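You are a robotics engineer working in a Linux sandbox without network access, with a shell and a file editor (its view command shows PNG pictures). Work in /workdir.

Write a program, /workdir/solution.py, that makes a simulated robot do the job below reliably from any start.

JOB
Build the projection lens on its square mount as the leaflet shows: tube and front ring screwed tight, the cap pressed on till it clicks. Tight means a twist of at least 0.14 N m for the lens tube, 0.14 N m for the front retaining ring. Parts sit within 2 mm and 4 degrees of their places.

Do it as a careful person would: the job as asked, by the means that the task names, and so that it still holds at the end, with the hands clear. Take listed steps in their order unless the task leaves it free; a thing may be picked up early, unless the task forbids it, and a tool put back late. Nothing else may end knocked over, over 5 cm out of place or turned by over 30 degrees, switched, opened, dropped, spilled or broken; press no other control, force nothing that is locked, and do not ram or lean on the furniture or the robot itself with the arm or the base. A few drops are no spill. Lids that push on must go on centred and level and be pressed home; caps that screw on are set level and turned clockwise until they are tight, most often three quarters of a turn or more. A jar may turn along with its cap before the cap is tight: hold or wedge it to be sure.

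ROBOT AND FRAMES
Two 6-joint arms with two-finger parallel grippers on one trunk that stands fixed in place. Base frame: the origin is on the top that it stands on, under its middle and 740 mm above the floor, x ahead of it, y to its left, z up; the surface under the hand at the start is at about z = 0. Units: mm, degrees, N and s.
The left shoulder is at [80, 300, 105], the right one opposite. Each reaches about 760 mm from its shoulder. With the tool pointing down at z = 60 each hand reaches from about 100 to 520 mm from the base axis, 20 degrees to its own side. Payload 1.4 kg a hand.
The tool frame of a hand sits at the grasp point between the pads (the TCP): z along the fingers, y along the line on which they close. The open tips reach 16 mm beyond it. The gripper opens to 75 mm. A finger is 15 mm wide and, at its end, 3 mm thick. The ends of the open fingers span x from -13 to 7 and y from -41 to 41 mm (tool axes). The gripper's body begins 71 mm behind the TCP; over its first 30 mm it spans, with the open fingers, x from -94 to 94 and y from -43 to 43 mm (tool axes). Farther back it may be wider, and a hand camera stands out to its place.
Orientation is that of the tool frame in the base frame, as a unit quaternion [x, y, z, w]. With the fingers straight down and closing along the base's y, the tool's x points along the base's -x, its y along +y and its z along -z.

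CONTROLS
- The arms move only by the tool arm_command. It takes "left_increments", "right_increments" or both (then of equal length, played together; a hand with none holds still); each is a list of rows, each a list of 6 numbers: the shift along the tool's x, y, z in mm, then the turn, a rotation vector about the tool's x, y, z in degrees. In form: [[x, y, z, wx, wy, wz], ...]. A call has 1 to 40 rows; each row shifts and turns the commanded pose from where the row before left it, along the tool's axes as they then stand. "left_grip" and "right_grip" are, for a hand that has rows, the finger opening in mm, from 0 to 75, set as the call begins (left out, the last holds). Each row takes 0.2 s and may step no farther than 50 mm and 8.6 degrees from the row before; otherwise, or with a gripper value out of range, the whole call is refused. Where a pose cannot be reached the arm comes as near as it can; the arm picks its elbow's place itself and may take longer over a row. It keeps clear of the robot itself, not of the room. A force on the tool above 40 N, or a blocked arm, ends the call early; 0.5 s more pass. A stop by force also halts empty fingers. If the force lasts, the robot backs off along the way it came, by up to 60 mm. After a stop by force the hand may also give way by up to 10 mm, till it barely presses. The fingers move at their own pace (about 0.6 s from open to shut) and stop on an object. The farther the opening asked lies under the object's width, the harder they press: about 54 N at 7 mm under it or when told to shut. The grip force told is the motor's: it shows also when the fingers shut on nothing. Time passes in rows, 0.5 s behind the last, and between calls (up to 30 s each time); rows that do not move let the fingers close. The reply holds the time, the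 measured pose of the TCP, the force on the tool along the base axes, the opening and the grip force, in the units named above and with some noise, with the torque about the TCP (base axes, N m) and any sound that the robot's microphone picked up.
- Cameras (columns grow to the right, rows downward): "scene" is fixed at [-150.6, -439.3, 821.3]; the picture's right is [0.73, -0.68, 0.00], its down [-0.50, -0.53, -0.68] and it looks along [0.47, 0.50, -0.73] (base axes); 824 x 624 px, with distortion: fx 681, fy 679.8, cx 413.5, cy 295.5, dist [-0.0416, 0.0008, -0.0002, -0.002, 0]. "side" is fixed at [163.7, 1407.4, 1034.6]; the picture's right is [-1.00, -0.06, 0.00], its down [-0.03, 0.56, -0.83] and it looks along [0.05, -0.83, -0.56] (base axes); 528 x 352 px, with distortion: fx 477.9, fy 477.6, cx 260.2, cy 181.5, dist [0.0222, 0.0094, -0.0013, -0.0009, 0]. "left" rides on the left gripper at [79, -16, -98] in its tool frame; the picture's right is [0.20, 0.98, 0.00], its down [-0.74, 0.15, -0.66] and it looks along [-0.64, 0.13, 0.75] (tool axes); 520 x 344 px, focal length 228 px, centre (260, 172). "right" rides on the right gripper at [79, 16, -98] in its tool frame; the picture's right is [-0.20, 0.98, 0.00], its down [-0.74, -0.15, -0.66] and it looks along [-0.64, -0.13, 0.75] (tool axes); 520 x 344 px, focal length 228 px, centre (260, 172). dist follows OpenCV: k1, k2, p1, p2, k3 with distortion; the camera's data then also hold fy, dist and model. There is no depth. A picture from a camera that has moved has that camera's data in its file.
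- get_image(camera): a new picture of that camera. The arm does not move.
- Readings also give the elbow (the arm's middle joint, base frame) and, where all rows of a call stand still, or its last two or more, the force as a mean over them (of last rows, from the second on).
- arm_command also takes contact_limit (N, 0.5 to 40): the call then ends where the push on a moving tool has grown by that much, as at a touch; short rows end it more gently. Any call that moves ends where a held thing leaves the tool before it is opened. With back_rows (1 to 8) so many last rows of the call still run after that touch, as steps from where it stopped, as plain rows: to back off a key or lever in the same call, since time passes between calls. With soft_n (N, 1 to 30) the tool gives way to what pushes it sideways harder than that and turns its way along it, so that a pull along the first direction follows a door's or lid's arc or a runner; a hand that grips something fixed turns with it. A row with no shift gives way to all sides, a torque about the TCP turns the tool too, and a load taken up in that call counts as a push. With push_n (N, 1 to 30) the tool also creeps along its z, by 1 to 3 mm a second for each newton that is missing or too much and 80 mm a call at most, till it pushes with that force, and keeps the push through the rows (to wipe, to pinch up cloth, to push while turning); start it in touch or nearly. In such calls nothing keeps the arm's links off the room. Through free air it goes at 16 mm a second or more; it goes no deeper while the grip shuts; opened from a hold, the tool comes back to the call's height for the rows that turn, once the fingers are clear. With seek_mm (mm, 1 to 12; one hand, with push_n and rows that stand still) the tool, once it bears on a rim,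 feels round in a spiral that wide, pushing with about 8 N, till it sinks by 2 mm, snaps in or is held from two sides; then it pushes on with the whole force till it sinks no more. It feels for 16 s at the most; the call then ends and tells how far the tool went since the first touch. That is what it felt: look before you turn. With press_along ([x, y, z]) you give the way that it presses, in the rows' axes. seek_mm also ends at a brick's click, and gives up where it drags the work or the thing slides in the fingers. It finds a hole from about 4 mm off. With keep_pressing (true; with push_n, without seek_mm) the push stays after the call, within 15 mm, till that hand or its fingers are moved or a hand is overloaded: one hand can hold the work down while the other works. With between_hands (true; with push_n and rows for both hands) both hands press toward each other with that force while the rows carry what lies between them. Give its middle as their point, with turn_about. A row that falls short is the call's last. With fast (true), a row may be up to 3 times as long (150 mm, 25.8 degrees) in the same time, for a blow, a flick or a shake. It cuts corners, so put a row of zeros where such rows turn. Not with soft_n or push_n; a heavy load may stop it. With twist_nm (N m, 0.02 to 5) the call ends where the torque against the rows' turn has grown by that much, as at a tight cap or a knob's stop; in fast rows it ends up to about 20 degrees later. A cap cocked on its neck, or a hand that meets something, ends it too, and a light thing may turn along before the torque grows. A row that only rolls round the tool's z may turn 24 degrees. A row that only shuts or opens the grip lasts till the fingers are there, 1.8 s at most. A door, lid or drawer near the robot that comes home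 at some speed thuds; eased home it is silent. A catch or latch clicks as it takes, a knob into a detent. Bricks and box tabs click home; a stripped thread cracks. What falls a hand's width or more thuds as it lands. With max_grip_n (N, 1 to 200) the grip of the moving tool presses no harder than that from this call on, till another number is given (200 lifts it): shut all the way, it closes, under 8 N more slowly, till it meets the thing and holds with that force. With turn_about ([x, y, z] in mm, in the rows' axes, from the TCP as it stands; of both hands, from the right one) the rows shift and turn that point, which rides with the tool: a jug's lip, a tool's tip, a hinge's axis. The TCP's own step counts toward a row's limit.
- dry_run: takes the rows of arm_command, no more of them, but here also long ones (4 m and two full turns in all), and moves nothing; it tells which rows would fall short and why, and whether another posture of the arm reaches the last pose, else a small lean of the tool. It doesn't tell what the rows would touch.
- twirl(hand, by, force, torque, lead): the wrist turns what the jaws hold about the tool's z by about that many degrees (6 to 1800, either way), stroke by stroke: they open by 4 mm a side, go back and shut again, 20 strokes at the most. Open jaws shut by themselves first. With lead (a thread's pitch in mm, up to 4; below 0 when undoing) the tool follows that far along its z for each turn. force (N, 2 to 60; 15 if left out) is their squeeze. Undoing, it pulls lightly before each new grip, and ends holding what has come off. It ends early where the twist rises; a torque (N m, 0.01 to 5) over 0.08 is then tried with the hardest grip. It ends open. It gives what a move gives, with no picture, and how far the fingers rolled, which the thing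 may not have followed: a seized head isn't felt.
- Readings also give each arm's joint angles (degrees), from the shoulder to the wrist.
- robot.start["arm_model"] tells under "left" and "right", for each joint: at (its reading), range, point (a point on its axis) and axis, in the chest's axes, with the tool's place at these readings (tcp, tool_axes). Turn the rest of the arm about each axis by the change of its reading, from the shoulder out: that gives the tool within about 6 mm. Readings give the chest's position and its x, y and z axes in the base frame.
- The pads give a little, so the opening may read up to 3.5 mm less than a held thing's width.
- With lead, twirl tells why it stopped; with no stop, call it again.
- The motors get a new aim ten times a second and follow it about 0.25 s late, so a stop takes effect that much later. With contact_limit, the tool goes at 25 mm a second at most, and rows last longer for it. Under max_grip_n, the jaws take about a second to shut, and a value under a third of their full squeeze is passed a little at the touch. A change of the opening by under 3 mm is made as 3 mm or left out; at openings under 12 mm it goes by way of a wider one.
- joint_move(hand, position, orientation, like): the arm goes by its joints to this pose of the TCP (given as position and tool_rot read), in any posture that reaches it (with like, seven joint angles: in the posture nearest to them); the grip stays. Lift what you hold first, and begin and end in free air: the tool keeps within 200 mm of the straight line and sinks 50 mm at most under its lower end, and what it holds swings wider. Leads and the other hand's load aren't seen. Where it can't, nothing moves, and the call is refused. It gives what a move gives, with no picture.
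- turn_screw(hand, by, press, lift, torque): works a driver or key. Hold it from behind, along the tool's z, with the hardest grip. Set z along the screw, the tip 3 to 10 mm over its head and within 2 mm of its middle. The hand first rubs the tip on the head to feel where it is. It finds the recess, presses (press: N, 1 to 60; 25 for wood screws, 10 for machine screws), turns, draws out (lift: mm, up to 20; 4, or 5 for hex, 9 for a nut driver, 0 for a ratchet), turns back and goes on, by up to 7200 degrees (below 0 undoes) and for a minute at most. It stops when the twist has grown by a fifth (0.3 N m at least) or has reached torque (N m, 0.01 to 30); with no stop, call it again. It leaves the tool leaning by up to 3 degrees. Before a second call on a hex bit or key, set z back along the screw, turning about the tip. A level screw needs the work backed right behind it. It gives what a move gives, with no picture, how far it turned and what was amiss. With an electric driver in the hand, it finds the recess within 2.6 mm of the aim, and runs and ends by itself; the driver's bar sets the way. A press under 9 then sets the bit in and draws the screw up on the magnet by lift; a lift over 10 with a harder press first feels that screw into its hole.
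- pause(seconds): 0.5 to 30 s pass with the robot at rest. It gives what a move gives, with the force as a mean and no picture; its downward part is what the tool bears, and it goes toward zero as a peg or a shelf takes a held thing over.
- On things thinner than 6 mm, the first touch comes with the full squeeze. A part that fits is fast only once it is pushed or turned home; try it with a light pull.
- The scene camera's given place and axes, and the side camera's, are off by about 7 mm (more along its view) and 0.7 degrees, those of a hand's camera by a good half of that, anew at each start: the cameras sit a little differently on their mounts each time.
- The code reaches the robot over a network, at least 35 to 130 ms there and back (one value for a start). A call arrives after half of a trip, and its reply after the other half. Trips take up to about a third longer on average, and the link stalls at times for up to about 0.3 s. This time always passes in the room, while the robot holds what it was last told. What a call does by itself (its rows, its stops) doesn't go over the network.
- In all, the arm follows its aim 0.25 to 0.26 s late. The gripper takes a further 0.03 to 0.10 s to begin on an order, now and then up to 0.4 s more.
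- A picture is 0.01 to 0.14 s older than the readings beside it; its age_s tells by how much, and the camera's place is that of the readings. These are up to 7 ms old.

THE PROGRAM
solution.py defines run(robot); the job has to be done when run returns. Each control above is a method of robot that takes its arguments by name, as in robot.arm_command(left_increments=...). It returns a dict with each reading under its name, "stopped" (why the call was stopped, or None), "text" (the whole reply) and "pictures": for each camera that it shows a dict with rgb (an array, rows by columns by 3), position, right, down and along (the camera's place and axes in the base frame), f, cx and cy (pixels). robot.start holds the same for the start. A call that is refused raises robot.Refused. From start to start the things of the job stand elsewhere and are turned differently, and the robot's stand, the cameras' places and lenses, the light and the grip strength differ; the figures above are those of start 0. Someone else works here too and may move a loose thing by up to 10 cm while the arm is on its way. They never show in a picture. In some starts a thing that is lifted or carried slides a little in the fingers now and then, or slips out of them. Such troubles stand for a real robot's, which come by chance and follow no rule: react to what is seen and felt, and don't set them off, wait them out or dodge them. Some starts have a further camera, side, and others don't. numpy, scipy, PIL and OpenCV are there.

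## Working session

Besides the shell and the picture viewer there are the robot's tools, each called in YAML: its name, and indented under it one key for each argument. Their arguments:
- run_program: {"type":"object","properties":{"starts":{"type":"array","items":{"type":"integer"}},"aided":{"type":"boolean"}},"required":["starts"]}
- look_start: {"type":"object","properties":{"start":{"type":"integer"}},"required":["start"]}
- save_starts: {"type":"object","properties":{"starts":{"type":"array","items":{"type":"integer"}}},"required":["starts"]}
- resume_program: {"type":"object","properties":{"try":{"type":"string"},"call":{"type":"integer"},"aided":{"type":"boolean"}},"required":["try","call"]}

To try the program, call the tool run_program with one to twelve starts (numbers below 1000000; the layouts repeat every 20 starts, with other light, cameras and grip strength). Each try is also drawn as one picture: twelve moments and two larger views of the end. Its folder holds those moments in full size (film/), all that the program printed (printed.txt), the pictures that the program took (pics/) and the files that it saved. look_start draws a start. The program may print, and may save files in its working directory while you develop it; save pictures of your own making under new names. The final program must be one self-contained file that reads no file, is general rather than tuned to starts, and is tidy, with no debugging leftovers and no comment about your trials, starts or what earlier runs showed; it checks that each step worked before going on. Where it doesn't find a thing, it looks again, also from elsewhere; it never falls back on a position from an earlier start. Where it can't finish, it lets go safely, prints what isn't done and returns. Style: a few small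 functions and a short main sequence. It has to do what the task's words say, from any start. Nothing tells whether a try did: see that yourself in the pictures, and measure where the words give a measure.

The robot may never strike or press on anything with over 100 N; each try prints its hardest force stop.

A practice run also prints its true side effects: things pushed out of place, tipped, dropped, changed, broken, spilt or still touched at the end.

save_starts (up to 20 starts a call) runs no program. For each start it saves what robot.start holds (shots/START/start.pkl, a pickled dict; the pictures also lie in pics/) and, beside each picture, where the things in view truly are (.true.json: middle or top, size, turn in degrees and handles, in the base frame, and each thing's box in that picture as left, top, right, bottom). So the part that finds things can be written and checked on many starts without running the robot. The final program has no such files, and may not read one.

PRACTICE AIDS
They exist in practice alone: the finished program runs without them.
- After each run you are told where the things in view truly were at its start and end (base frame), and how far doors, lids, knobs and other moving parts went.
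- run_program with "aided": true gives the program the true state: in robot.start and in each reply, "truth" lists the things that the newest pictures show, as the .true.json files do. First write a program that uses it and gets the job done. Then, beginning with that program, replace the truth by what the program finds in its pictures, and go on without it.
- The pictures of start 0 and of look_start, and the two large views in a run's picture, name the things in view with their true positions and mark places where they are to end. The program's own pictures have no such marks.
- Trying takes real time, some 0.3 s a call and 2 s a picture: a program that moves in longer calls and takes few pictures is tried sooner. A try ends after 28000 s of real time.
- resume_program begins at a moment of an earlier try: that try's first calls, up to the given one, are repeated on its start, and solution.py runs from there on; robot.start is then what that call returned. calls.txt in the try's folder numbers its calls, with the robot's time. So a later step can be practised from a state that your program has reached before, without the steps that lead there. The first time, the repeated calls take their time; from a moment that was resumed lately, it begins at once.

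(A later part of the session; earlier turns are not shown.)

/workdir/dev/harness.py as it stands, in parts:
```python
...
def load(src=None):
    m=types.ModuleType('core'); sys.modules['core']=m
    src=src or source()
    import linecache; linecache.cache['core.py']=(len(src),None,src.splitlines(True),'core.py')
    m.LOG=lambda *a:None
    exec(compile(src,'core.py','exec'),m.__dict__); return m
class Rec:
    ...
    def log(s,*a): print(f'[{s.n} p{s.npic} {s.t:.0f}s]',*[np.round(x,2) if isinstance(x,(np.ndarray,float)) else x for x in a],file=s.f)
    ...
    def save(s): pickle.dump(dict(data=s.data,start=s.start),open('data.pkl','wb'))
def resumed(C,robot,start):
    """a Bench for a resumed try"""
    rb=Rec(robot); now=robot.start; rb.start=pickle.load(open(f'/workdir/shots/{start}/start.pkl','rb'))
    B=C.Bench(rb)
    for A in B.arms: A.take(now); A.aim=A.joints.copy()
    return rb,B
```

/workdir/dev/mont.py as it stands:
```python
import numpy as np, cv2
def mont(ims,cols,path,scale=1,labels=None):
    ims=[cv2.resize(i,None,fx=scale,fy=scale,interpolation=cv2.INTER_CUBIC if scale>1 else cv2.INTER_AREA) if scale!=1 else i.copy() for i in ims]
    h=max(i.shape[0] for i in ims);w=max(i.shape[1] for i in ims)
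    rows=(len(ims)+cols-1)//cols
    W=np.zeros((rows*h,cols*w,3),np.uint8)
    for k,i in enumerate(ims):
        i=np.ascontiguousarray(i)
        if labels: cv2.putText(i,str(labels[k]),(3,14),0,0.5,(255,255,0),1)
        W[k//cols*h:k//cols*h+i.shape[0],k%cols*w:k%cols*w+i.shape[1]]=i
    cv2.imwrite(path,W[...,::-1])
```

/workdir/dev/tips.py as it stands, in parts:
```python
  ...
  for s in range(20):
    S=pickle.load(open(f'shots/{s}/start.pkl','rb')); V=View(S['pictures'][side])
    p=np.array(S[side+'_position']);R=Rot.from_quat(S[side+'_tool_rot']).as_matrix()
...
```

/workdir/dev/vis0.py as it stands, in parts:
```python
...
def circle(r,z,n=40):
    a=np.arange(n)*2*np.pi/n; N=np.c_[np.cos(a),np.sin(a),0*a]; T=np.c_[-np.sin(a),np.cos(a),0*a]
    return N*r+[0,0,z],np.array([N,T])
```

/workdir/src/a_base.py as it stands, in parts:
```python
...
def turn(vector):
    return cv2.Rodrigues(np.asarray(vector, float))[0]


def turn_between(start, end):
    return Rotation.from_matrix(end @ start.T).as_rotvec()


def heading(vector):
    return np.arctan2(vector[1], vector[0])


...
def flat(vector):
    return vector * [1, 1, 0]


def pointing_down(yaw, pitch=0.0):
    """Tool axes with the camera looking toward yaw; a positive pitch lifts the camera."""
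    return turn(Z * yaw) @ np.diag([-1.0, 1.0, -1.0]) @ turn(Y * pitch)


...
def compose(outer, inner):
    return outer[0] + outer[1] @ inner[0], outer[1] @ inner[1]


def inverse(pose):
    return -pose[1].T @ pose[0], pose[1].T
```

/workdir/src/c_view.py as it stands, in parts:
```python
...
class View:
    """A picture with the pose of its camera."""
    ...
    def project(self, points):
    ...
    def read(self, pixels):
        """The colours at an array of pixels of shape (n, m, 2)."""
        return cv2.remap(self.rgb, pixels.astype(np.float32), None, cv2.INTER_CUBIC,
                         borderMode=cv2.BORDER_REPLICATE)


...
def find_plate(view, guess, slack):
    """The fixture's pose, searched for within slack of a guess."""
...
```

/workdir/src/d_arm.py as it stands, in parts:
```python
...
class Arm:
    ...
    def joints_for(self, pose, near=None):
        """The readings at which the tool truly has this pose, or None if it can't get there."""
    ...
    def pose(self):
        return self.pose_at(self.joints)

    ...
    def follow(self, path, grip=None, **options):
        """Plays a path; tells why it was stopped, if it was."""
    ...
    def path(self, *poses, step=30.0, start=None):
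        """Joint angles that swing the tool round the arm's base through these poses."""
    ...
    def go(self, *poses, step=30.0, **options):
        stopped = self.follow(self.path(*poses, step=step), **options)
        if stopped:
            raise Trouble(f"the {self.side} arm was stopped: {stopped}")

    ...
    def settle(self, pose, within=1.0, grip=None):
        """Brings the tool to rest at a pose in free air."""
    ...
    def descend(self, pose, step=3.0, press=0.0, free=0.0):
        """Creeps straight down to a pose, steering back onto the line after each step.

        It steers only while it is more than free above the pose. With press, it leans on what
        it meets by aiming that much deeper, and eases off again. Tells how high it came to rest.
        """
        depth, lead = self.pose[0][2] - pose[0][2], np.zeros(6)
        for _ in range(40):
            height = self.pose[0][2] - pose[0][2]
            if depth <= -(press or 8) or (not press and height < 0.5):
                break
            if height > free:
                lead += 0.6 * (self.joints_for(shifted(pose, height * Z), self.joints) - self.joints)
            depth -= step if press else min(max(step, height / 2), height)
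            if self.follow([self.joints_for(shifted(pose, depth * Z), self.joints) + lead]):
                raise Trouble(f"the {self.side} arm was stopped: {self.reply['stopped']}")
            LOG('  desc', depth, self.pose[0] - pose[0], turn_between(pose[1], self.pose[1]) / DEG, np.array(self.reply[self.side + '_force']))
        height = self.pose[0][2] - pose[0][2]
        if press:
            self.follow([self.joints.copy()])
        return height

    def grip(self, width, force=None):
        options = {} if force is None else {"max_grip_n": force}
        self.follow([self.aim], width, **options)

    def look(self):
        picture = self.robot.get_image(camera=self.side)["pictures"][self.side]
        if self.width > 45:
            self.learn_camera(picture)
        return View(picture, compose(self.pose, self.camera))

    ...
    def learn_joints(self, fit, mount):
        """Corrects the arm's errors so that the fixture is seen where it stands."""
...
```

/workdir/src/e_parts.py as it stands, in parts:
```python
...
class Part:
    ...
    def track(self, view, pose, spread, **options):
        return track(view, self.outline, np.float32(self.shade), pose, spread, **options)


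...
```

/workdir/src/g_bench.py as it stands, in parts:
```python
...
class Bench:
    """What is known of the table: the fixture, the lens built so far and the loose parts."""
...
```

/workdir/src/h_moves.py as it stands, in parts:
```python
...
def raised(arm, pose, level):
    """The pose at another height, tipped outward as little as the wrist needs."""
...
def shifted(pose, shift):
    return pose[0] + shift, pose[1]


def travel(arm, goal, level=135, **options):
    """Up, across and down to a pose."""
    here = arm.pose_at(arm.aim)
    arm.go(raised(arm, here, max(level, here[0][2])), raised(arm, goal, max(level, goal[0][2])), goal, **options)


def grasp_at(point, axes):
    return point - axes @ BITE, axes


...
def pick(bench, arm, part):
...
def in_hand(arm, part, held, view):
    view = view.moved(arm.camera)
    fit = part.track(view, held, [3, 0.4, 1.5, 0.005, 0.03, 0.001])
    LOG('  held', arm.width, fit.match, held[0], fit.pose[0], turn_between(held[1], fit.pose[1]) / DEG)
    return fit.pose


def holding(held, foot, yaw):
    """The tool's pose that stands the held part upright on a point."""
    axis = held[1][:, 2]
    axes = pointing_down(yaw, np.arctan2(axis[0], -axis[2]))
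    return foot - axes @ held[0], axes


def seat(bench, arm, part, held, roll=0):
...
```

```bash
cd /workdir; cat $(ls -d runs/* | tail -1)/log.txt
```

```text
[3 p1 628s] 1 43.9 1.2 [232.0, 95.0, 13.0]
[7 p2 633s] 2 36.7 3.9 [232.0, 95.0, 13.0]
[11 p3 638s] 3 33.7 5.4 [232.0, 95.0, 13.0]
[15 p4 643s] 4 34.0 6.3 [232.0, 95.0, 13.0]
[19 p5 648s] 6 32.0 8.1 [232.0, 95.0, 13.0]
[23 p6 653s] 8 32.0 7.7 [232.0, 95.0, 13.0]
[27 p7 657s] w 51 52.4 0.1
[30 p8 660s] w 48 47.9 0.0
[33 p9 663s] w 45 44.2 1.4
[36 p10 666s] w 42 41.5 1.8
[40 p11 669s] lift 1 44.5 [232.0, 96.0, 25.0]
[45 p12 674s] lift 2 39.4 [232.0, 96.0, 25.0]
```

```bash
cd /workdir; python - <<'E'
p='/workdir/src/d_arm.py'; s=open(p).read()
s=s.replace("            self.follow([self.joints.copy()])\n        return height","            self.go(self.pose)\n        return height")
open(p,'w').write(s)
E
cat > solution.py <<'E'
import sys; sys.path.insert(0,'/workdir/dev')
from harness import *
C=load(); globals().update({k:v for k,v in C.__dict__.items() if k[0]!='_'})
def run(robot):
    rb,B=resumed(C,robot,19); T=rb.truth; C.LOG=lambda *a: rb.log(*a)
    rb.get_image(camera='scene')
    B.mount=mount=(flat(np.array(T['square lens mount']['centre'])),np.eye(3))
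    C.TRUE=TRUE=lambda P:(np.array(T[P.name]['centre'])-mount[0]-[0,0,P.height/2],T[P.name]['tilt'],T[P.name]['yaw'])
    A=B.arms[1]
    try:
        yaw=heading(mount[0]-A.base)
        for dy in (0,0,60,-60):
            A.settle((mount[0]+Z*110,pointing_down(yaw+dy*DEG)),2)
            f=find_plate(A.look(),mount,30 if dy==0 else 8); A.learn_joints(f,mount); rb.log(f.match,f.pose[0]-mount[0])
        B.top=np.array([0,0,78.5]); part=GRIP
        c=flat(np.array(T[part.name]['centre'])); R=pointing_down(heading(c-A.base))
        g=grasp_at(c+Z*20-R[:,1]*23.5,R)
        travel(A,shifted(g,32*Z),grip=60); A.settle(shifted(g,32*Z),3)
        fit=part.track(A.look(),(c,np.eye(3)),[6,6,3,.005,.005,.001],reaches=(12,8,6,4,3,2,1.5)); rb.log(fit.match,fit.pose[0]-c)
        g=grasp_at(fit.pose[0]+Z*20-R[:,1]*23.5,R)
        A.settle(shifted(g,20*Z),2,grip=22); A.descend(g,step=5); A.look(); A.grip(0,10)
        held=compose(inverse(A.pose),fit.pose); A.go(shifted(g,32*Z)); held=in_hand(A,part,held,A.look()); rb.log(TRUE(part))
        goal=holding(held,mount[0]+Z*(78.5-12),yaw)
        travel(A,shifted(goal,30*Z)); A.settle(shifted(goal,22*Z),1.5); v=A.look()
        fit=find_plate(v,mount,4); held=in_hand(A,part,held,v); rb.log(fit.match,fit.pose[0]-mount[0],compose(inverse(fit.pose),compose(A.pose,held))[0],TRUE(part))
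        goal=holding(held,fit.pose[0]+Z*(78.5-12),yaw)
        rb.log(A.descend(goal,press=4,free=0)); A.look(); rb.log(TRUE(part))
        A.grip(16); A.look(); rb.log(TRUE(part))
        A.go(shifted(goal,30*Z)); A.look(); rb.log(TRUE(part))
    except Exception: rb.log(traceback.format_exc())
    rb.save()
E
```

```text
(no output)
```

resume_program:
  try: "017_start19"
  call: 359
  aided: true

```text
start 19: the program ran to its end; ended at 667 s after 38 calls; force stops 0; side effects: none; picture: runs/019_start19/film.png
truly, at the start (base frame, mm): blue lens cell middle [145.0, -182.0, 8.0], turned -10.0 degrees; spacer ring middle [265.0, -262.0, 8.0], turned -128.0 degrees; gold lens cell middle [92.0, 60.0, 9.0], turned 138.0 degrees; aperture stop middle [366.0, -131.0, 7.0], turned -108.0 degrees; red lens cell middle [338.0, -284.0, 7.0], turned 95.0 degrees; ribbed grip ring middle [233.0, 95.0, 13.0], turned 168.0 degrees; lens tube middle [293.0, -460.0, 32.0], turned -115.0 degrees; front retaining ring middle [183.0, -243.0, 10.0], turned -92.0 degrees; orange dust cap middle [394.0, -43.0, 6.0], turned 48.0 degrees; square lens mount middle [280.0, -160.0, 16.0], turned -90.0 degrees; lens leaflet middle [573.0, -158.0, 133.0], turned -95.0 degrees; sealed lens paper pack middle [610.0, 230.0, 23.0], turned -85.0 degrees; dust blower middle [615.0, -510.0, 66.0], turned -90.0 degrees; rework bin middle [610.0, 620.0, 38.0], turned -90.0 degrees
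truly, at the end (base frame, mm): red lens cell middle [280.0, -160.0, 71.0], turned 118.0 degrees; ribbed grip ring middle [280.0, -160.0, 42.0], turned 133.0 degrees; lens tube middle [280.0, -160.0, 47.0], turned -49.0 degrees; front retaining ring middle [183.0, -243.0, 10.0], turned -92.0 degrees; orange dust cap middle [394.0, -43.0, 6.0], turned 48.0 degrees; square lens mount middle [280.0, -160.0, 16.0], turned -91.0 degrees; lens leaflet middle [573.0, -158.0, 133.0], turned -95.0 degrees; sealed lens paper pack middle [610.0, 230.0, 23.0], turned -85.0 degrees; rework bin middle [610.0, 620.0, 38.0], turned -90.0 degrees
```

```bash
cd /workdir; R=$(ls -d runs/* | tail -1); cat $R/log.txt; python - $R <<'E'
import sys,glob,cv2; sys.path.insert(0,'dev')
from mont import mont
fs=sorted(glob.glob(sys.argv[1]+'/pics/*right.png'))[-6:]
mont([cv2.imread(f)[40:280,140:400,::-1] for f in fs],6,'/tmp/m.png',1.2)
E
```

```text
[3 p2 608s] 0.85 [-4.01 -0.71 -1.76]
[5 p3 613s] 0.84 [-0.14 -0.43 -0.08]
[7 p4 619s] 0.8 [ 0.46 -0.13  0.1 ]
[9 p5 628s] 0.79 [-0.03  0.54 -0.21]
[12 p6 637s] 0.85 [-5.33 -0.93  5.04]
[14 p6 643s]   desc 10.26 [-0.03 -0.96  7.2 ] [-0.42  0.2   0.07] [3.2 7.8 1. ]
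[15 p6 644s]   desc 5.26 [0.57 0.49 3.12] [-0.2   0.08  0.06] [1.9 5.2 0.5]
[16 p6 645s]   desc 2.14 [-0.38 -0.75 -3.09] [-0.36  0.11 -0.09] [2.7 6.  1. ]
[20 p8 648s]   held 5.8 0.7 [-1.63 23.23 27.78] [-3.17 22.24 27.59] [-0.09 -0.25 -0.  ]
[20 p8 648s] (array([-45., 257.,  39.]), 1, 167.0)
[23 p9 657s]   held 5.8 0.59 [-3.17 22.24 27.59] [-2.3  21.95 26.98] [-0.06 -0.1   0.  ]
[23 p9 657s] 0.78 [-0.49  0.35 -0.06] [-0.62 -1.28 86.94] (array([ 0.,  0., 84.]), 1, 133.0)
[24 p9 658s]   desc 17.37 [-0.46 -0.35 20.18] [ 0.2  -0.02  0.01] [-0.2 -0.8  0.5]
[25 p9 658s]   desc 14.37 [ 1.54  0.2  19.53] [ 0.22 -0.49  0.15] [ 0.4 -0.7  1.6]
[26 p9 659s]   desc 11.37 [ 0.48  0.2  16.12] [ 0.19 -0.38  0.15] [ 2.2 -1.1  1. ]
[27 p9 660s]   desc 8.37 [ 0.39  0.31 13.5 ] [ 0.16 -0.28 -0.21] [ 0.5 -0.1  2.1]
[28 p9 661s]   desc 5.37 [-0.37  0.01  9.95] [-0.11  0.24 -0.1 ] [0.5 0.6 1.4]
[29 p9 662s]   desc 2.37 [-0.05  0.02  8.05] [-0.11  0.24 -0.1 ] [ 0.5 -0.8  1.4]
[30 p9 662s]   desc -0.63 [-0.5  -0.77  3.35] [-0.12  0.24 -0.32] [3.5 2.6 4.7]
[31 p9 663s]   desc -3.63 [-0.4  -0.16  3.05] [-0.11  0.24 -0.1 ] [2.4 0.1 5.8]
[32 p9 664s]   desc -6.63 [-0.59 -0.36  3.01] [ 0.22 -0.5  -0.11] [1.6 1.4 7.9]
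[33 p9 665s] 3.01
[34 p10 665s] (array([ 0.,  0., 67.]), 0, 133.0)
[36 p11 666s] (array([ 0.,  0., 29.]), 0, 133.0)
[38 p12 667s] (array([ 0.,  0., 29.]), 0, 133.0)
```

View /tmp/m.png

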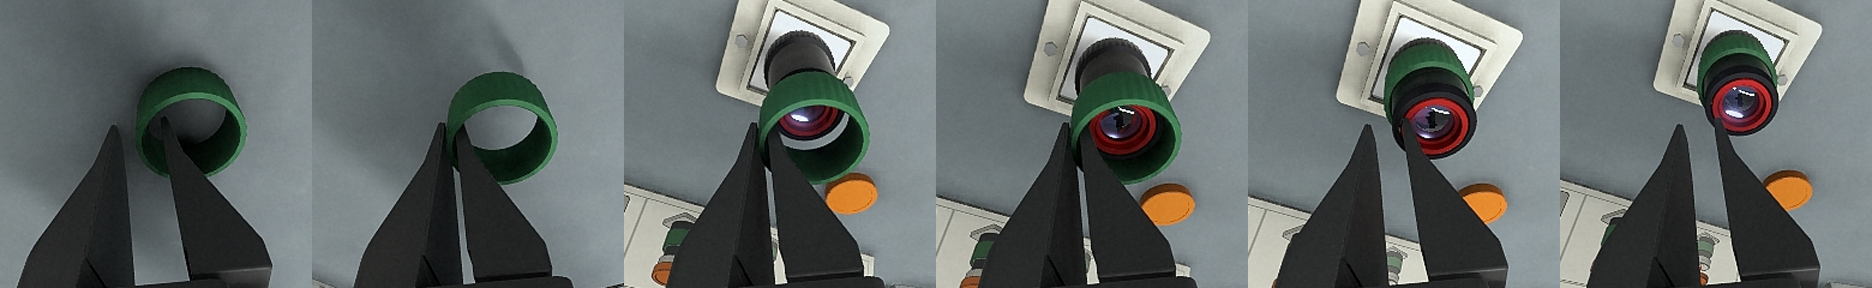

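```bash
cd /workdir; tail -1 runs/019_start19/calls.txt; cat > solution.py <<'E'
import sys; sys.path.insert(0,'/workdir/dev')
from harness import *
C=load(); globals().update({k:v for k,v in C.__dict__.items() if k[0]!='_'})
def run(robot):
    rb,B=resumed(C,robot,19); T=rb.truth; C.LOG=lambda *a: rb.log(*a)
    rb.get_image(camera='scene')
    B.mount=mount=(flat(np.array(T['square lens mount']['centre'])),np.eye(3))
    C.TRUE=TRUE=lambda P:(np.array(T[P.name]['centre'])-mount[0]-[0,0,P.height/2],T[P.name]['tilt'],T[P.name]['yaw'])
    A=B.arms[1]
    try:
        yaw=heading(mount[0]-A.base)
        A.grip(75)
        for dy in (0,0,60,-60):
            A.settle((mount[0]+Z*120,pointing_down(yaw+dy*DEG)),2)
            f=find_plate(A.look(),mount,30 if dy==0 else 8); A.learn_joints(f,mount); rb.log(f.match,f.pose[0]-mount[0])
        B.top=np.array([0,0,78.5])
        for P in PARTS[7:8]:
            rb.get_image(camera='scene')
            B.places={Q:(flat(np.array(T[Q.name]['centre'])),np.eye(3)) for Q in PARTS[PARTS.index(P):]}
            held=pick(B,A,P); seat(B,A,P,held)
        z=TRUE(FRONT)[0][2]+22
        P=lambda a,d=0:(mount[0]+Z*(z-d),pointing_down(yaw+a*DEG))
        A.go(P(0,-30),P(90,-30))
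        for k in range(12):
            A.settle(P(90),1.5); A.grip(0,35)
            st=A.follow([A.joints_for(P(a,2)) for a in range(85,-91,-5)],twist_nm=0.25)
            e=A.pose; r=A.reply; A.look()
            rb.log(e[0]-P(0)[0],turn_between(P(0)[1],e[1])/DEG,np.array(r['right_force']),np.array(r['right_torque']),A.width,TRUE(FRONT),TRUE(TUBE))
            z=e[0][2]
            A.go(A.pose);A.grip(70)
            if st: break
            A.go(*[P(a) for a in range(-60,91,15)])
        A.go((A.pose[0]+Z*35,A.pose[1]))
        B.top[2]=TRUE(FRONT)[0][2]+20; CAP.seat=B.top[2]-6
        held=pick(B,A,CAP); seat(B,A,CAP,held)
    except Exception: rb.log(traceback.format_exc())
    rb.save()
E
```

```text
397 667.1 s get_image
```

resume_program:
  try: "019_start19"
  call: 397
  aided: true

```text
start 19: the program ran to its end; ended at 950 s after 122 calls; force stops 0; side effects: none; picture: runs/020_start19/film.png
truly, at the start (base frame, mm): blue lens cell middle [145.0, -182.0, 8.0], turned -10.0 degrees; spacer ring middle [265.0, -262.0, 8.0], turned -128.0 degrees; gold lens cell middle [92.0, 60.0, 9.0], turned 138.0 degrees; aperture stop middle [366.0, -131.0, 7.0], turned -108.0 degrees; red lens cell middle [338.0, -284.0, 7.0], turned 95.0 degrees; ribbed grip ring middle [233.0, 95.0, 13.0], turned 168.0 degrees; lens tube middle [293.0, -460.0, 32.0], turned -115.0 degrees; front retaining ring middle [183.0, -243.0, 10.0], turned -92.0 degrees; orange dust cap middle [394.0, -43.0, 6.0], turned 48.0 degrees; square lens mount middle [280.0, -160.0, 16.0], turned -90.0 degrees; lens leaflet middle [573.0, -158.0, 133.0], turned -95.0 degrees; sealed lens paper pack middle [610.0, 230.0, 23.0], turned -85.0 degrees; dust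 blower middle [615.0, -510.0, 66.0], turned -90.0 degrees; rework bin middle [610.0, 620.0, 38.0], turned -90.0 degrees
truly, at the end (base frame, mm): red lens cell middle [281.0, -160.0, 71.0], turned 118.0 degrees; ribbed grip ring middle [280.0, -160.0, 42.0], turned 133.0 degrees; lens tube middle [280.0, -160.0, 47.0], turned -48.0 degrees; front retaining ring middle [280.0, -160.0, 82.0], turned -38.0 degrees; orange dust cap middle [280.0, -160.0, 92.0], turned 43.0 degrees; square lens mount middle [280.0, -160.0, 16.0], turned -90.0 degrees; lens leaflet middle [573.0, -158.0, 133.0], turned -95.0 degrees; sealed lens paper pack middle [610.0, 230.0, 23.0], turned -85.0 degrees; rework bin middle [610.0, 620.0, 38.0], turned -90.0 degrees
```

```bash
cd /workdir; R=$(ls -d runs/* | tail -1); cat $R/log.txt
```

```text
[4 p2 674s] 0.82 [-4.42 -0.8  -2.21]
[6 p3 679s] 0.83 [-0.54  0.02  0.3 ]
[8 p4 686s] 0.79 [ 0.79 -0.06  0.3 ]
[10 p5 694s] 0.79 [ 0.38  0.31 -0.13]
[16 p7 703s] pick front retaining ring 0.6 [ 0.55 -0.16  1.78]
[18 p7 709s]   desc 11.93 [ 2.53  0.54 14.48] [ 0.12 -0.48 -0.06] [ 0.2 -0.1  2.2]
[19 p7 709s]   desc 4.69 [1.5  0.85 8.05] [ 0.14 -0.37  0.07] [-0.1  0.1  1.6]
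[20 p7 710s]   desc -0.31 [0.46 0.34 3.43] [ 0.16 -0.26  0.07] [-0.8 -0.2  3.1]
[21 p7 711s]   desc -3.73 [-1.19  0.34 -0.61] [0.   0.12 0.08] [-1.3 -1.8  0.9]
[24 p8 714s]   held 47.9 0.36 [-1.45  0.   20.26] [-1.3  -0.29 21.5 ] [-0.08  2.46  0.  ]
[29 p10 728s]   held 47.9 0.41 [-1.3  -0.29 21.5 ] [-1.61 -0.46 21.97] [-0.03  0.01 -0.  ]
[29 p10 728s]   plate 0.83 [0.14 0.34 0.08] [ 0.07 -0.03  0.05]
[29 p10 728s]   seen [-0.15  0.62 87.3 ] TRUE (array([ 0.,  1., 87.]), 3, -39.0)
[30 p10 729s]   desc 12.3 [ 0.27  0.13 13.91] [ 0.22 -0.08 -0.24] [4.  2.9 2.5]
[31 p10 730s]   desc 9.3 [-0.13  0.96 12.92] [-0.   -0.15  0.11] [0.9 0.4 2.1]
[32 p10 730s]   desc 6.3 [0.01 0.48 9.92] [-0.01 -0.15  0.11] [0.6 0.  1.4]
[33 p10 731s]   desc 3.3 [-0.45 -0.22  6.41] [-0.01 -0.15 -0.03] [1.5 1.2 2.1]
[34 p10 732s]   desc 0.3 [-0.03 -0.52  5.1 ] [ 0.07 -0.   -0.13] [1.2 2.3 2.3]
[35 p10 733s]   desc -2.7 [ 0.28 -0.2   3.81] [-0.01 -0.15 -0.14] [ 1.1 -0.1  5. ]
[36 p10 734s]   desc -5.7 [ 0.48 -0.4   3.81] [-0.01 -0.15 -0.14] [2.5 2.4 7. ]
[37 p10 735s]   desc -8.7 [ 0.38 -0.2   3.61] [-0.01 -0.15 -0.14] [3.1 2.8 9.3]
[39 p11 736s]   height 3.61 (array([ 0.,  0., 76.]), 0, -39.0)
[42 p12 738s]   after 0.78 0.56 [-0.37 -0.03 78.16] (array([ 0.,  0., 76.]), 0, -39.0)
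[48 p13 762s] [ 2.   -0.41 -1.58] [ -0.3   -0.21 -89.06] [4.5 1.9 1. ] [ 0.07 -0.05  0.13] 47.9 (array([ 0.,  0., 75.]), 0, 142.0) (array([ 0. ,  0. , 15.5]), 0, -49.0)
[55 p14 786s] [ 0.4   1.02 -0.36] [ -0.02  -0.66 -89.16] [4.4 1.4 2.3] [0.01 0.08 0.11] 47.9 (array([-1.,  0., 75.]), 0, -37.0) (array([ 0. ,  0. , 15.5]), 0, -49.0)
[62 p15 810s] [ 1.71  0.1  -1.34] [ -0.06  -0.14 -88.9 ] [3.9 1.3 1.6] [ 0.02 -0.02  0.04] 47.9 (array([ 0.,  0., 74.]), 0, 144.0) (array([ 0. ,  0. , 15.5]), 0, -49.0)
[69 p16 835s] [ 1.11  0.51 -0.49] [ -0.01  -0.26 -89.41] [4.3 2.5 2.3] [-0.14  0.05  0.11] 47.9 (array([ 0.,  0., 73.]), 0, -35.0) (array([ 0. ,  0. , 15.5]), 0, -49.0)
[76 p17 860s] [ 1.73  0.22 -1.9 ] [ -0.26  -0.33 -89.16] [2.9 1.6 0.9] [ 0.1  -0.04  0.09] 47.9 (array([ 0.,  0., 73.]), 0, 146.0) (array([ 0. ,  0. , 15.5]), 0, -49.0)
[83 p18 884s] [ 1.05  0.71 -0.81] [ -0.03  -0.27 -87.72] [3.6 1.6 1.8] [-0.03  0.06  0.28] 47.9 (array([ 0.,  0., 72.]), 0, -31.0) (array([ 0. ,  0. , 15.5]), 0, -49.0)
[89 p18 903s] STOPPED stopped in row 4 (right hand): the torque grew by the amount asked; the commanded pose is now the measured one
[89 p18 903s] TEXT ['stopped in row 4 (right hand): the torque grew by the amount asked; the commanded pose is now the measured one']
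[90 p19 903s] [0.52 1.7  0.28] [-0.44 -0.68 75.92] [0.8 1.3 0.4] [ 0.01 -0.1  -0.05] 47.3 (array([ 0.,  0., 72.]), 0, -38.0) (array([ 0. ,  0. , 15.5]), 0, -48.0)
[97 p20 916s] pick orange dust cap 0.98 [-2.89  0.7   3.89]
[99 p20 922s]   desc 8.09 [0.66 0.28 8.01] [ 0.09 -0.03  0.04] [2.  1.7 1.1]
[100 p20 922s]   desc 3.09 [0.31 0.01 3.2 ] [ 0.09 -0.03  0.04] [3.6 2.6 0.3]
[101 p20 923s]   desc -0.11 [ 0.04 -0.48 -0.11] [0.05 0.08 0.04] [6.1 5.4 1.7]
[104 p21 926s]   held 53.4 0.93 [-1.08 -0.   18.97] [-1.6  -0.04 19.48] [ 0.02 -0.14  0.  ]
[109 p23 940s]   held 53.4 0.91 [-1.6  -0.04 19.48] [-1.63 -0.12 19.61] [-0.04 -0.4   0.  ]
[109 p23 940s]   plate 0.76 [-0.26  0.06  0.28] [ 0.05  0.09 -0.02]
[109 p23 940s]   seen [  0.29  -0.12 102.12] TRUE (array([  1.,   0., 100.]), 0, 43.0)
[110 p23 941s]   desc 13.11 [ 0.75  0.34 15.84] [ 0.09 -0.45  0.24] [-0.8 -1.2 -0.1]
[111 p23 942s]   desc 10.11 [ 0.37 -0.26 13.62] [ 0.16 -0.31  0.13] [0.6 0.4 1.2]
[112 p23 942s]   desc 7.11 [ 0.01 -0.45 10.32] [ 0.16 -0.31  0.13] [1.1 1.9 1.2]
[113 p23 943s]   desc 4.11 [-0.48  0.15  7.6 ] [ 0.14 -0.2  -0.48] [0.6 0.4 1.2]
[114 p23 944s]   desc 1.11 [ 0.05 -0.43  5.18] [-0.21  0.17 -0.36] [1.4 1.6 3. ]
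[115 p23 945s]   desc -1.89 [-0.53  0.4   1.78] [-0.32  0.14 -0.22] [3.5 2.5 4.2]
[116 p23 946s]   desc -4.89 [-0.33  0.3   1.47] [-0.21  0.18 -0.33] [0.7 2.3 6.3]
[117 p23 946s]   desc -7.89 [-0.22 -0.    1.28] [-0.18  0.07 -0.22] [4.9 3.3 8.7]
[119 p24 947s]   height 1.28 (array([ 0.,  0., 86.]), 0, 43.0)
[122 p25 950s]   after 0.74 0.96 [-0.8  -0.26 88.98] (array([ 0.,  0., 86.]), 0, 43.0)
```

```bash
cd /workdir; cat > solution.py <<'E'
import sys; sys.path.insert(0,'/workdir/dev')
from harness import *
C=load(); globals().update({k:v for k,v in C.__dict__.items() if k[0]!='_'})
def run(robot):
    rb,B=resumed(C,robot,19); T=rb.truth; C.LOG=lambda *a: 0
    rb.get_image(camera='scene')
    B.mount=mount=(flat(np.array(T['square lens mount']['centre'])),np.eye(3))
    C.TRUE=TRUE=lambda P:(np.array(T[P.name]['centre'])-mount[0]-[0,0,P.height/2],T[P.name]['tilt'],T[P.name]['yaw'])
    A=B.arms[1]
    try:
        yaw=heading(mount[0]-A.base)
        for dy in (0,0,40,-40):
            A.settle((mount[0]+Z*130,pointing_down(yaw+dy*DEG)),2)
            f=find_plate(A.look(),mount,30 if dy==0 else 8); A.learn_joints(f,mount); rb.log(f.match,f.pose[0]-mount[0])
        g=(mount[0]+Z*(98+16),pointing_down(yaw))
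        A.settle(shifted(g,8*Z),2,grip=0); A.grip(20)
        for d in range(0,70,4):
            st=A.follow(A.path(shifted(g,-d*Z))); r=A.reply; A.look()
            rb.log(d,A.pose[0]-g[0],turn_between(g[1],A.pose[1])/DEG,np.array(r['right_force']),TRUE(CAP),[k for k in r if 'sound' in k])
            if st: break
        A.go(shifted(g,20*Z)); A.look(); rb.log(TRUE(CAP))
    except Exception: rb.log(traceback.format_exc())
    rb.save()
E
```

```text
(no output)
```

resume_program:
  try: "020_start19"
  call: 519
  aided: true

```text
start 19: the program ran to its end; ended at 996 s after 45 calls; force stops 1, the hardest at 40 N; side effects: none; picture: runs/021_start19/film.png
truly, at the start (base frame, mm): blue lens cell middle [145.0, -182.0, 8.0], turned -10.0 degrees; spacer ring middle [265.0, -262.0, 8.0], turned -128.0 degrees; gold lens cell middle [92.0, 60.0, 9.0], turned 138.0 degrees; aperture stop middle [366.0, -131.0, 7.0], turned -108.0 degrees; red lens cell middle [338.0, -284.0, 7.0], turned 95.0 degrees; ribbed grip ring middle [233.0, 95.0, 13.0], turned 168.0 degrees; lens tube middle [293.0, -460.0, 32.0], turned -115.0 degrees; front retaining ring middle [183.0, -243.0, 10.0], turned -92.0 degrees; orange dust cap middle [394.0, -43.0, 6.0], turned 48.0 degrees; square lens mount middle [280.0, -160.0, 16.0], turned -90.0 degrees; lens leaflet middle [573.0, -158.0, 133.0], turned -95.0 degrees; sealed lens paper pack middle [610.0, 230.0, 23.0], turned -85.0 degrees; dust blower middle [615.0, -510.0, 66.0], turned -90.0 degrees; rework bin middle [610.0, 620.0, 38.0], turned -90.0 degrees
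truly, at the end (base frame, mm): red lens cell middle [280.0, -160.0, 71.0], turned 118.0 degrees; ribbed grip ring middle [280.0, -160.0, 42.0], turned 133.0 degrees; lens tube middle [280.0, -160.0, 47.0], turned -48.0 degrees; front retaining ring middle [280.0, -160.0, 82.0], turned -38.0 degrees; orange dust cap middle [280.0, -160.0, 91.0], turned 43.0 degrees; square lens mount middle [280.0, -160.0, 16.0], turned -90.0 degrees; lens leaflet middle [573.0, -158.0, 133.0], turned -95.0 degrees; sealed lens paper pack middle [610.0, 230.0, 23.0], turned -85.0 degrees; rework bin middle [610.0, 620.0, 38.0], turned -90.0 degrees
```

```bash
cd /workdir; R=$(ls -d runs/* | tail -1); cat $R/log.txt
```

```text
[3 p2 955s] 0.73 [-4.3  -0.62 -2.43]
[5 p3 960s] 0.74 [-0.74 -0.45  0.41]
[7 p4 966s] 0.68 [ 0.44 -0.56  0.1 ]
[9 p5 973s] 0.74 [-0.42  0.97 -0.13]
[13 p6 981s] 0 [0.08 0.48 2.61] [ 0.28 -0.22  0.27] [1.5 1.  2.4] (array([ 0.,  0., 86.]), 0, 43.0) []
[15 p7 982s] 4 [0.08 0.48 2.31] [ 0.28 -0.22  0.27] [3.2 2.  6.2] (array([ 0.,  0., 86.]), 0, 43.0) []
[17 p8 983s] 8 [ 0.1  -0.03  2.17] [ 0.69 -0.81  0.15] [3.5 2.7 8.2] (array([ 0.,  0., 86.]), 0, 43.0) []
[19 p9 984s] 12 [-0.11  0.59  1.88] [ 0.73 -0.92  0.26] [ 3.8  2.3 12. ] (array([ 0.,  0., 86.]), 0, 43.0) []
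[21 p10 985s] 16 [-0.09  0.18  1.61] [ 1.04 -1.19  0.11] [ 3.8  2.  14.7] (array([ 0.,  0., 86.]), 0, 43.0) []
[23 p11 986s] 20 [-0.28 -0.33  1.46] [ 1.31 -1.71  0.14] [ 2.9  1.6 16.1] (array([ 0.,  0., 86.]), 1, 43.0) []
[24 p11 987s] TEXT ['heard: snap']
[25 p12 987s] 24 [ 0.23 -0.11  0.48] [ 1.38 -1.93  0.14] [ 3.2  1.6 18.2] (array([ 0.,  0., 85.]), 0, 43.0) []
[27 p13 988s] 28 [ 0.14 -0.2   0.32] [ 1.47 -2.26  0.13] [ 2.9  2.1 20.7] (array([ 0.,  0., 85.]), 0, 43.0) []
[29 p14 988s] 32 [ 0.04 -0.1   0.24] [ 1.65 -2.44  0.13] [ 1.6  1.6 21.8] (array([ 0.,  0., 85.]), 0, 43.0) []
[31 p15 989s] 36 [-1.04 -0.3  -0.86] [ 1.65 -2.44  0.24] [ 3.4  1.8 25.7] (array([ 0.,  0., 85.]), 0, 43.0) []
[33 p16 990s] 40 [-1.43 -0.71 -1.24] [ 1.82 -2.63  0.24] [ 2.2  0.7 27.3] (array([ 0.,  0., 85.]), 0, 43.0) []
[35 p17 991s] 44 [-1.71 -0.7  -3.02] [ 1.89 -2.85  0.23] [ 1.3 -0.3 27.4] (array([ 0.,  0., 85.]), 0, 43.0) []
[37 p18 992s] 48 [-2.3  -0.59 -3.82] [ 1.89 -2.85  0.23] [ 2.1 -0.2 31.1] (array([ 0.,  0., 85.]), 0, 43.0) []
[39 p19 993s] 52 [-2.19 -0.79 -4.01] [ 2.06 -3.04  0.23] [ 1.6  0.1 32.8] (array([ 0.,  0., 85.]), 0, 43.0) []
[41 p20 994s] 56 [-2.09 -0.79 -4.19] [ 2.09 -3.15  0.23] [ 1.5  0.6 36.8] (array([ 0.,  0., 85.]), 0, 43.0) []
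[42 p20 995s] STOPPED stopped in row 1 (right hand): the force on the tool passed its limit at 40 N (the readings are from after the stop); the commanded pose is now the measured one
[42 p20 995s] TEXT ['stops so far: 1, the hardest at 40 N', 'stopped in row 1 (right hand): the force on the tool passed its limit at 40 N (the readings are from after the stop); the commanded pose is now the measured one']
[43 p21 995s] 60 [-4.61 -3.2   1.5 ] [ 2.17 -3.01  0.12] [1.4 0.6 4.7] (array([ 0.,  0., 85.]), 0, 43.0) []
[44 p21 996s] TEXT ['stops so far: 1, the hardest at 40 N']
[45 p22 996s] (array([ 0.,  0., 85.]), 0, 43.0)
```

```bash
cd /workdir; cat > /tmp/a.py <<'E'
import sys; sys.path.insert(0,'/workdir/dev')
from harness import *
C=load(); globals().update({k:v for k,v in C.__dict__.items() if k[0]!='_'})
class R: start=pickle.load(open('shots/19/start.pkl','rb'))
B=Bench(R); A=B.arms[1]
for z in (140,170,200,230):
  for r in (200,230,260,300,330,360):
    ok=[p for p in range(-30,41,2) if A.joints_for((A.base+X*r+Z*z,pointing_down(0,p*DEG))) is not None]
    p=max(ok); cam=compose((X*r+Z*z,pointing_down(0,p*DEG)),A.camera)[0]
    print(z,r,p,cam,A.joints_for((A.base+X*r+Z*z,pointing_down(0,p*DEG)))/DEG)
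E
python /tmp/a.py; python - <<'E'
import sys,glob,cv2; sys.path.insert(0,'/workdir/dev')
from mont import mont
mont([cv2.imread(glob.glob(f'/workdir/shots/{s}/pics/*scene.png')[0])[...,::-1] for s in range(20)],5,'/tmp/m.png',0.42,list(range(20)))
E
```

```text
140 200 10 [139.97  17.32 248.5 ] [  0.01   2.79 100.91  86.3   89.99   0.01]
140 230 8 [166.22  17.32 246.34] [ 0.01  7.58 95.02 85.4  89.99  0.01]
140 260 6 [192.54  17.32 244.05] [ 0.01 12.45 88.69 84.86 89.99  0.01]
140 300 4 [228.95  17.32 241.64] [ 0.01 19.81 78.66 85.52 89.99  0.01]
140 330 2 [255.45  17.32 239.09] [ 0.01 25.22 70.61 86.16 89.99  0.01]
140 360 -2 [278.72  17.32 233.65] [ 0.01 28.86 64.51 84.62 90.    0.01]
170 200 0 [122.04  17.32 266.43] [ 0.01 -5.35 99.43 85.92 90.    0.01]
170 230 0 [152.04  17.32 266.43] [ 0.01  1.12 93.21 85.66 90.    0.01]
170 260 0 [182.04  17.32 266.43] [ 0.01  7.74 86.05 86.21 90.    0.01]
170 300 -2 [218.72  17.32 263.65] [ 0.01 15.08 76.83 86.08 90.    0.01]
170 330 -4 [245.5   17.32 260.76] [ 0.01 20.44 69.47 86.09 90.    0.01]
170 360 -8 [269.37  17.32 254.64] [ 0.01 23.94 64.23 83.83 90.    0.01]
200 200 -10 [106.48  17.32 281.43] [  0.02 -12.49  97.4   85.09  90.     0.01]
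200 230 -8 [139.37  17.32 284.64] [ 0.01 -4.44 90.7  85.73 90.    0.01]
200 260 -8 [169.37  17.32 284.64] [ 0.01  2.03 84.38 85.58 90.    0.01]
200 300 -10 [206.48  17.32 281.43] [ 0.01  9.14 76.47 84.39 90.    0.01]
200 330 -10 [236.48  17.32 281.43] [ 0.01 16.38 67.45 86.17 90.    0.01]
200 360 -12 [263.69  17.32 278.11] [ 0.01 22.07 59.68 86.24 90.    0.01]
230 200 -18 [ 96.05  17.32 297.62] [  0.02 -16.98  93.71  85.26  90.     0.02]
230 230 -16 [128.48  17.32 301.21] [ 0.01 -9.18 87.72 85.45 90.    0.01]
230 260 -16 [158.48  17.32 301.21] [ 0.01 -2.94 82.24 84.69 90.    0.01]
230 300 -16 [198.48  17.32 301.21] [ 0.01  5.85 73.2  84.95 90.    0.01]
230 330 -16 [228.48  17.32 301.21] [ 0.01 13.02 64.67 86.31 90.    0.01]
230 360 -18 [256.05  17.32 297.62] [ 0.01 18.55 57.61 85.83 90.    0.01]
```

View /tmp/m.png

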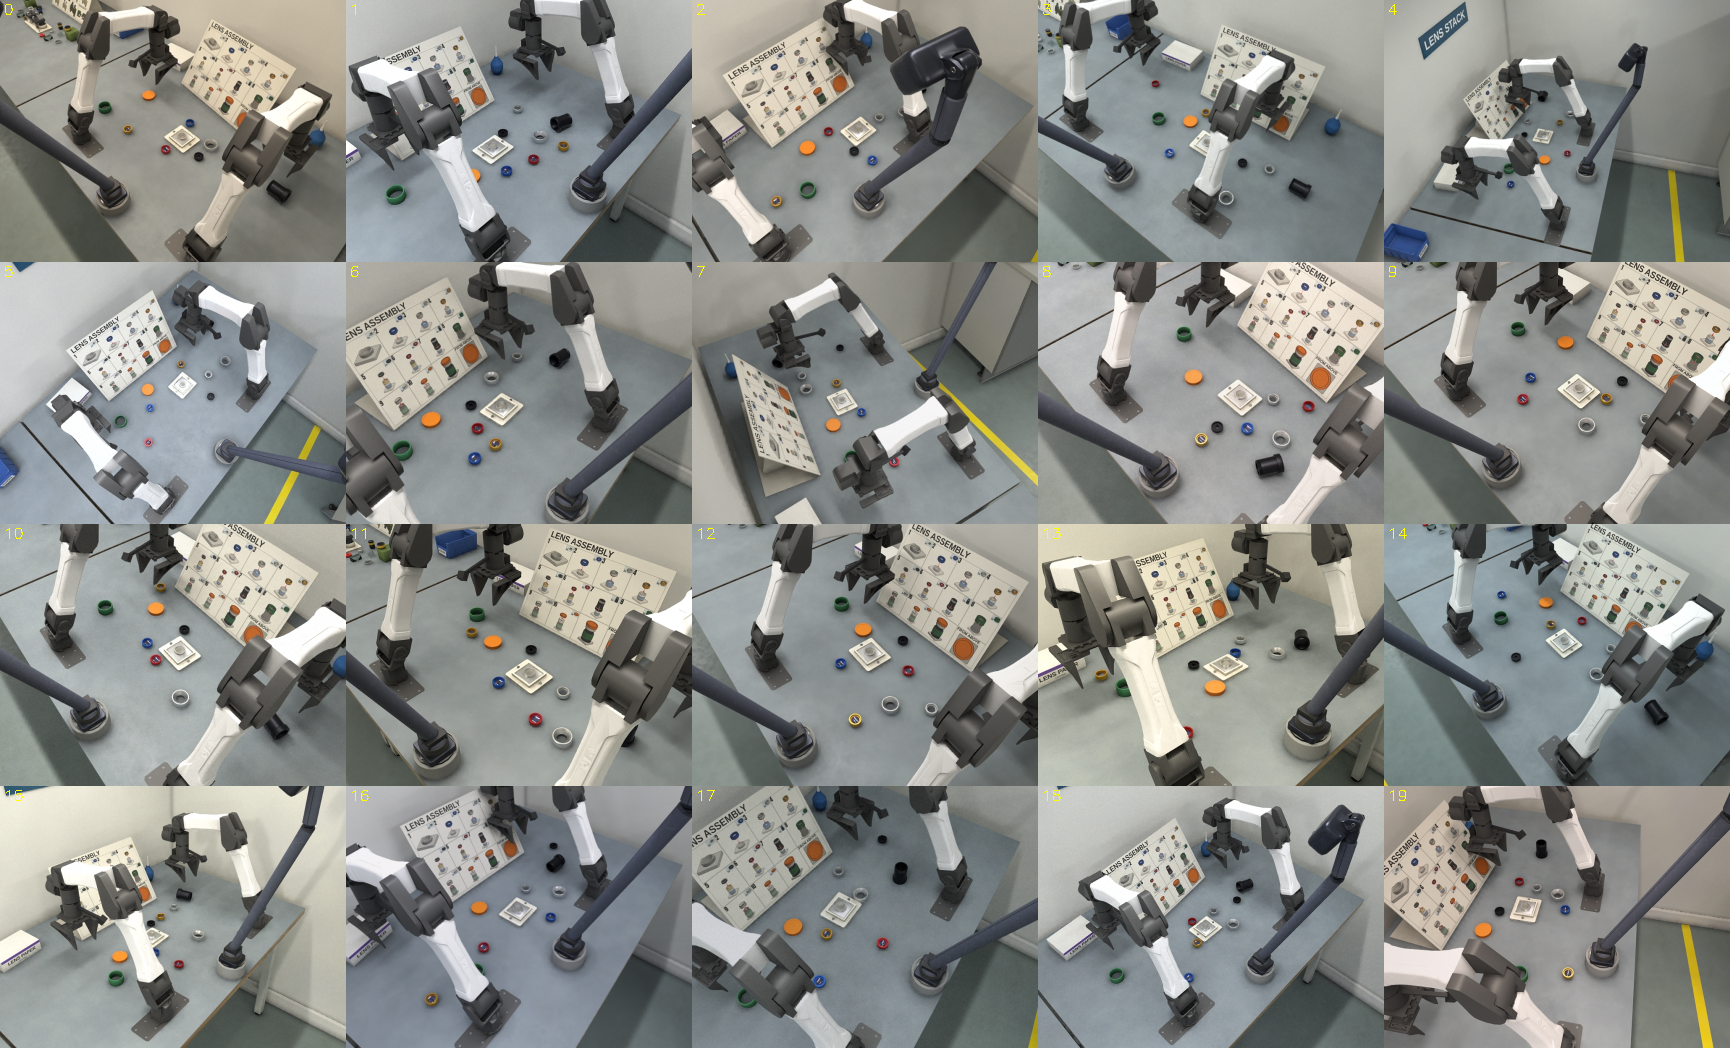

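```bash
cd /workdir; cat > /tmp/a.py <<'E'
import sys; sys.path.insert(0,'/workdir/dev')
from harness import *
from mont import mont
C=load(); globals().update({k:v for k,v in C.__dict__.items() if k[0]!='_'})
SS=[pickle.load(open(f'shots/{s}/start.pkl','rb')) for s in range(20)]
class R: start=SS[19]
B=Bench(R)
masks={}
for A in B.arms:
    m=np.median([s['pictures'][A.side]['rgb'].mean(2) for s in SS],0)<62
    masks[A.side]=cv2.dilate(m.astype(np.uint8),np.ones((31,31)))
xs,ys=np.meshgrid(np.arange(0,620,5.),np.arange(-680,560,5.)); G=np.stack([xs,ys,0*xs+10],-1)
P=[]
import json,glob
for s in range(20):
    for f in glob.glob(f'shots/{s}/pics/*.true.json'):
        j=json.load(open(f))
        for t in (j if isinstance(j,list) else j.get('things',j.get('truth'))):
            if t['size'][0]<64 and t['centre'][2]<40 and t['centre'][0]<560: P.append(t['centre'][:2])
ims=[]
for plan in ([(-55,300,0),(-20,230,-90),(0,300,0),(20,230,90),(55,300,0)],
             [(-60,260,-20),(-15,230,-80),(0,320,0),(15,230,80),(60,260,20)],
             [(-50,280,0),(-10,230,-90),(0,320,0),(10,230,90),(50,280,0),(70,280,60)],
             [(-60,250,60),(-30,250,60),(0,250,60),(-30,250,-60),(0,250,-60),(30,250,-60)],):
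    cnt=np.zeros(xs.shape)
    for A in B.arms:
        sg=-np.sign(A.base[1])
        for sw,r,roll in plan:
            p=raised(A,(A.base+turn(Z*sg*sw*DEG)@X*r,pointing_down(sg*(sw+roll)*DEG)),165)
            v=View(R.start['pictures'][A.side],compose(p,A.camera)); u=v.project(G)
            ok=(u[...,0]>22)&(u[...,0]<498)&(u[...,1]>22)&(u[...,1]<325)&(norm(flat(G-v.eye),axis=-1)<1.4*v.eye[2])
            ui=np.clip(u.astype(int),0,[519,343]); ok&=masks[A.side][ui[...,1],ui[...,0]]==0
            cnt+=ok
    im=np.repeat((np.minimum(cnt,3)*80).astype(np.uint8)[...,None],3,2)
    for x,y in P:
        if y<550: cv2.circle(im,(int(x/5),int((y+680)/5)),1,(255,0,0),-1)
    ims.append(im)
mont(ims,4,'/tmp/m.png',2.5)
E
python /tmp/a.py
```

```text
(no output)
```

View /tmp/m.png

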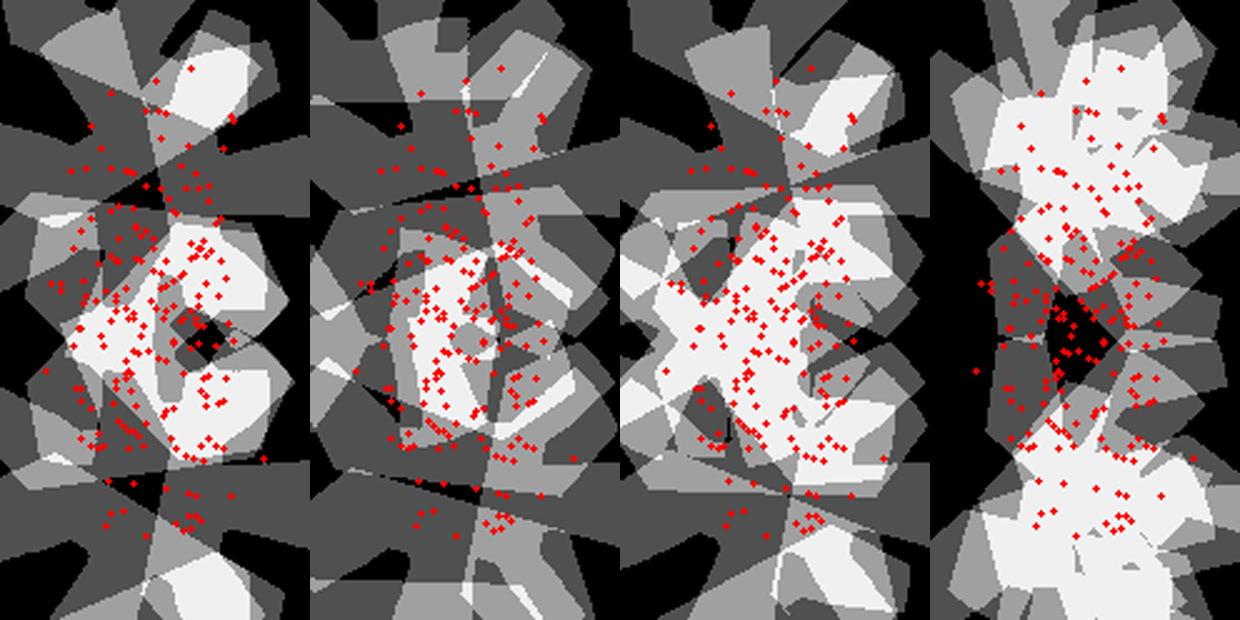

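```bash
cd /workdir; cat > solution.py <<'E'
import sys; sys.path.insert(0,'/workdir/dev')
from harness import *
C=load(); globals().update({k:v for k,v in C.__dict__.items() if k[0]!='_'})
def run(robot):
    rb=Rec(robot); T=rb.truth
    B=Bench(rb)
    def park(A): A.go((A.base+turn(Z*np.sign(A.base[1])*.5)@X*230+Z*150,pointing_down(np.sign(A.base[1])*.5)))
    for A in B.arms: park(A)
    def snap(A,tag):
        v=A.look(); rb.data.append(dict(tag=tag,pic=rb.lastpic,joints=A.joints,shifts=list(A.camera_shifts),truth=dict(rb.truth),side=A.side,width=A.width)); return v
    try:
      rb.get_image(camera='scene'); rb.data.append(dict(tag='scene',pic=rb.lastpic,truth=dict(rb.truth)))
      for A in B.arms:
        sg=-np.sign(A.base[1])
        for sw in range(-55,66,20):
            A.go(raised(A,(A.base+turn(Z*sg*sw*DEG)@X*270,pointing_down(sg*(sw+80)*DEG)),165)); A.follow([A.aim]); snap(A,'fan')
        mount=(flat(np.array(T['square lens mount']['centre'])),np.eye(3))
        d=mount[0]-A.base; az=heading(d); r=min(norm(d)+10,400)
        for k,(dy,z) in enumerate(((0,110),(40,90),(-40,90))):
            if norm(d)>450: dy/=2
            A.go(raised(A,(A.base+d/norm(d)*r,pointing_down(az+dy*DEG)),z)); A.follow([A.aim]); snap(A,'cal')
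        A.go(raised(A,(A.base+d/norm(d)*250,pointing_down(az)),150)); park(A)
    except Exception: rb.log(traceback.format_exc())
    rb.save()
E
```

```text
(no output)
```

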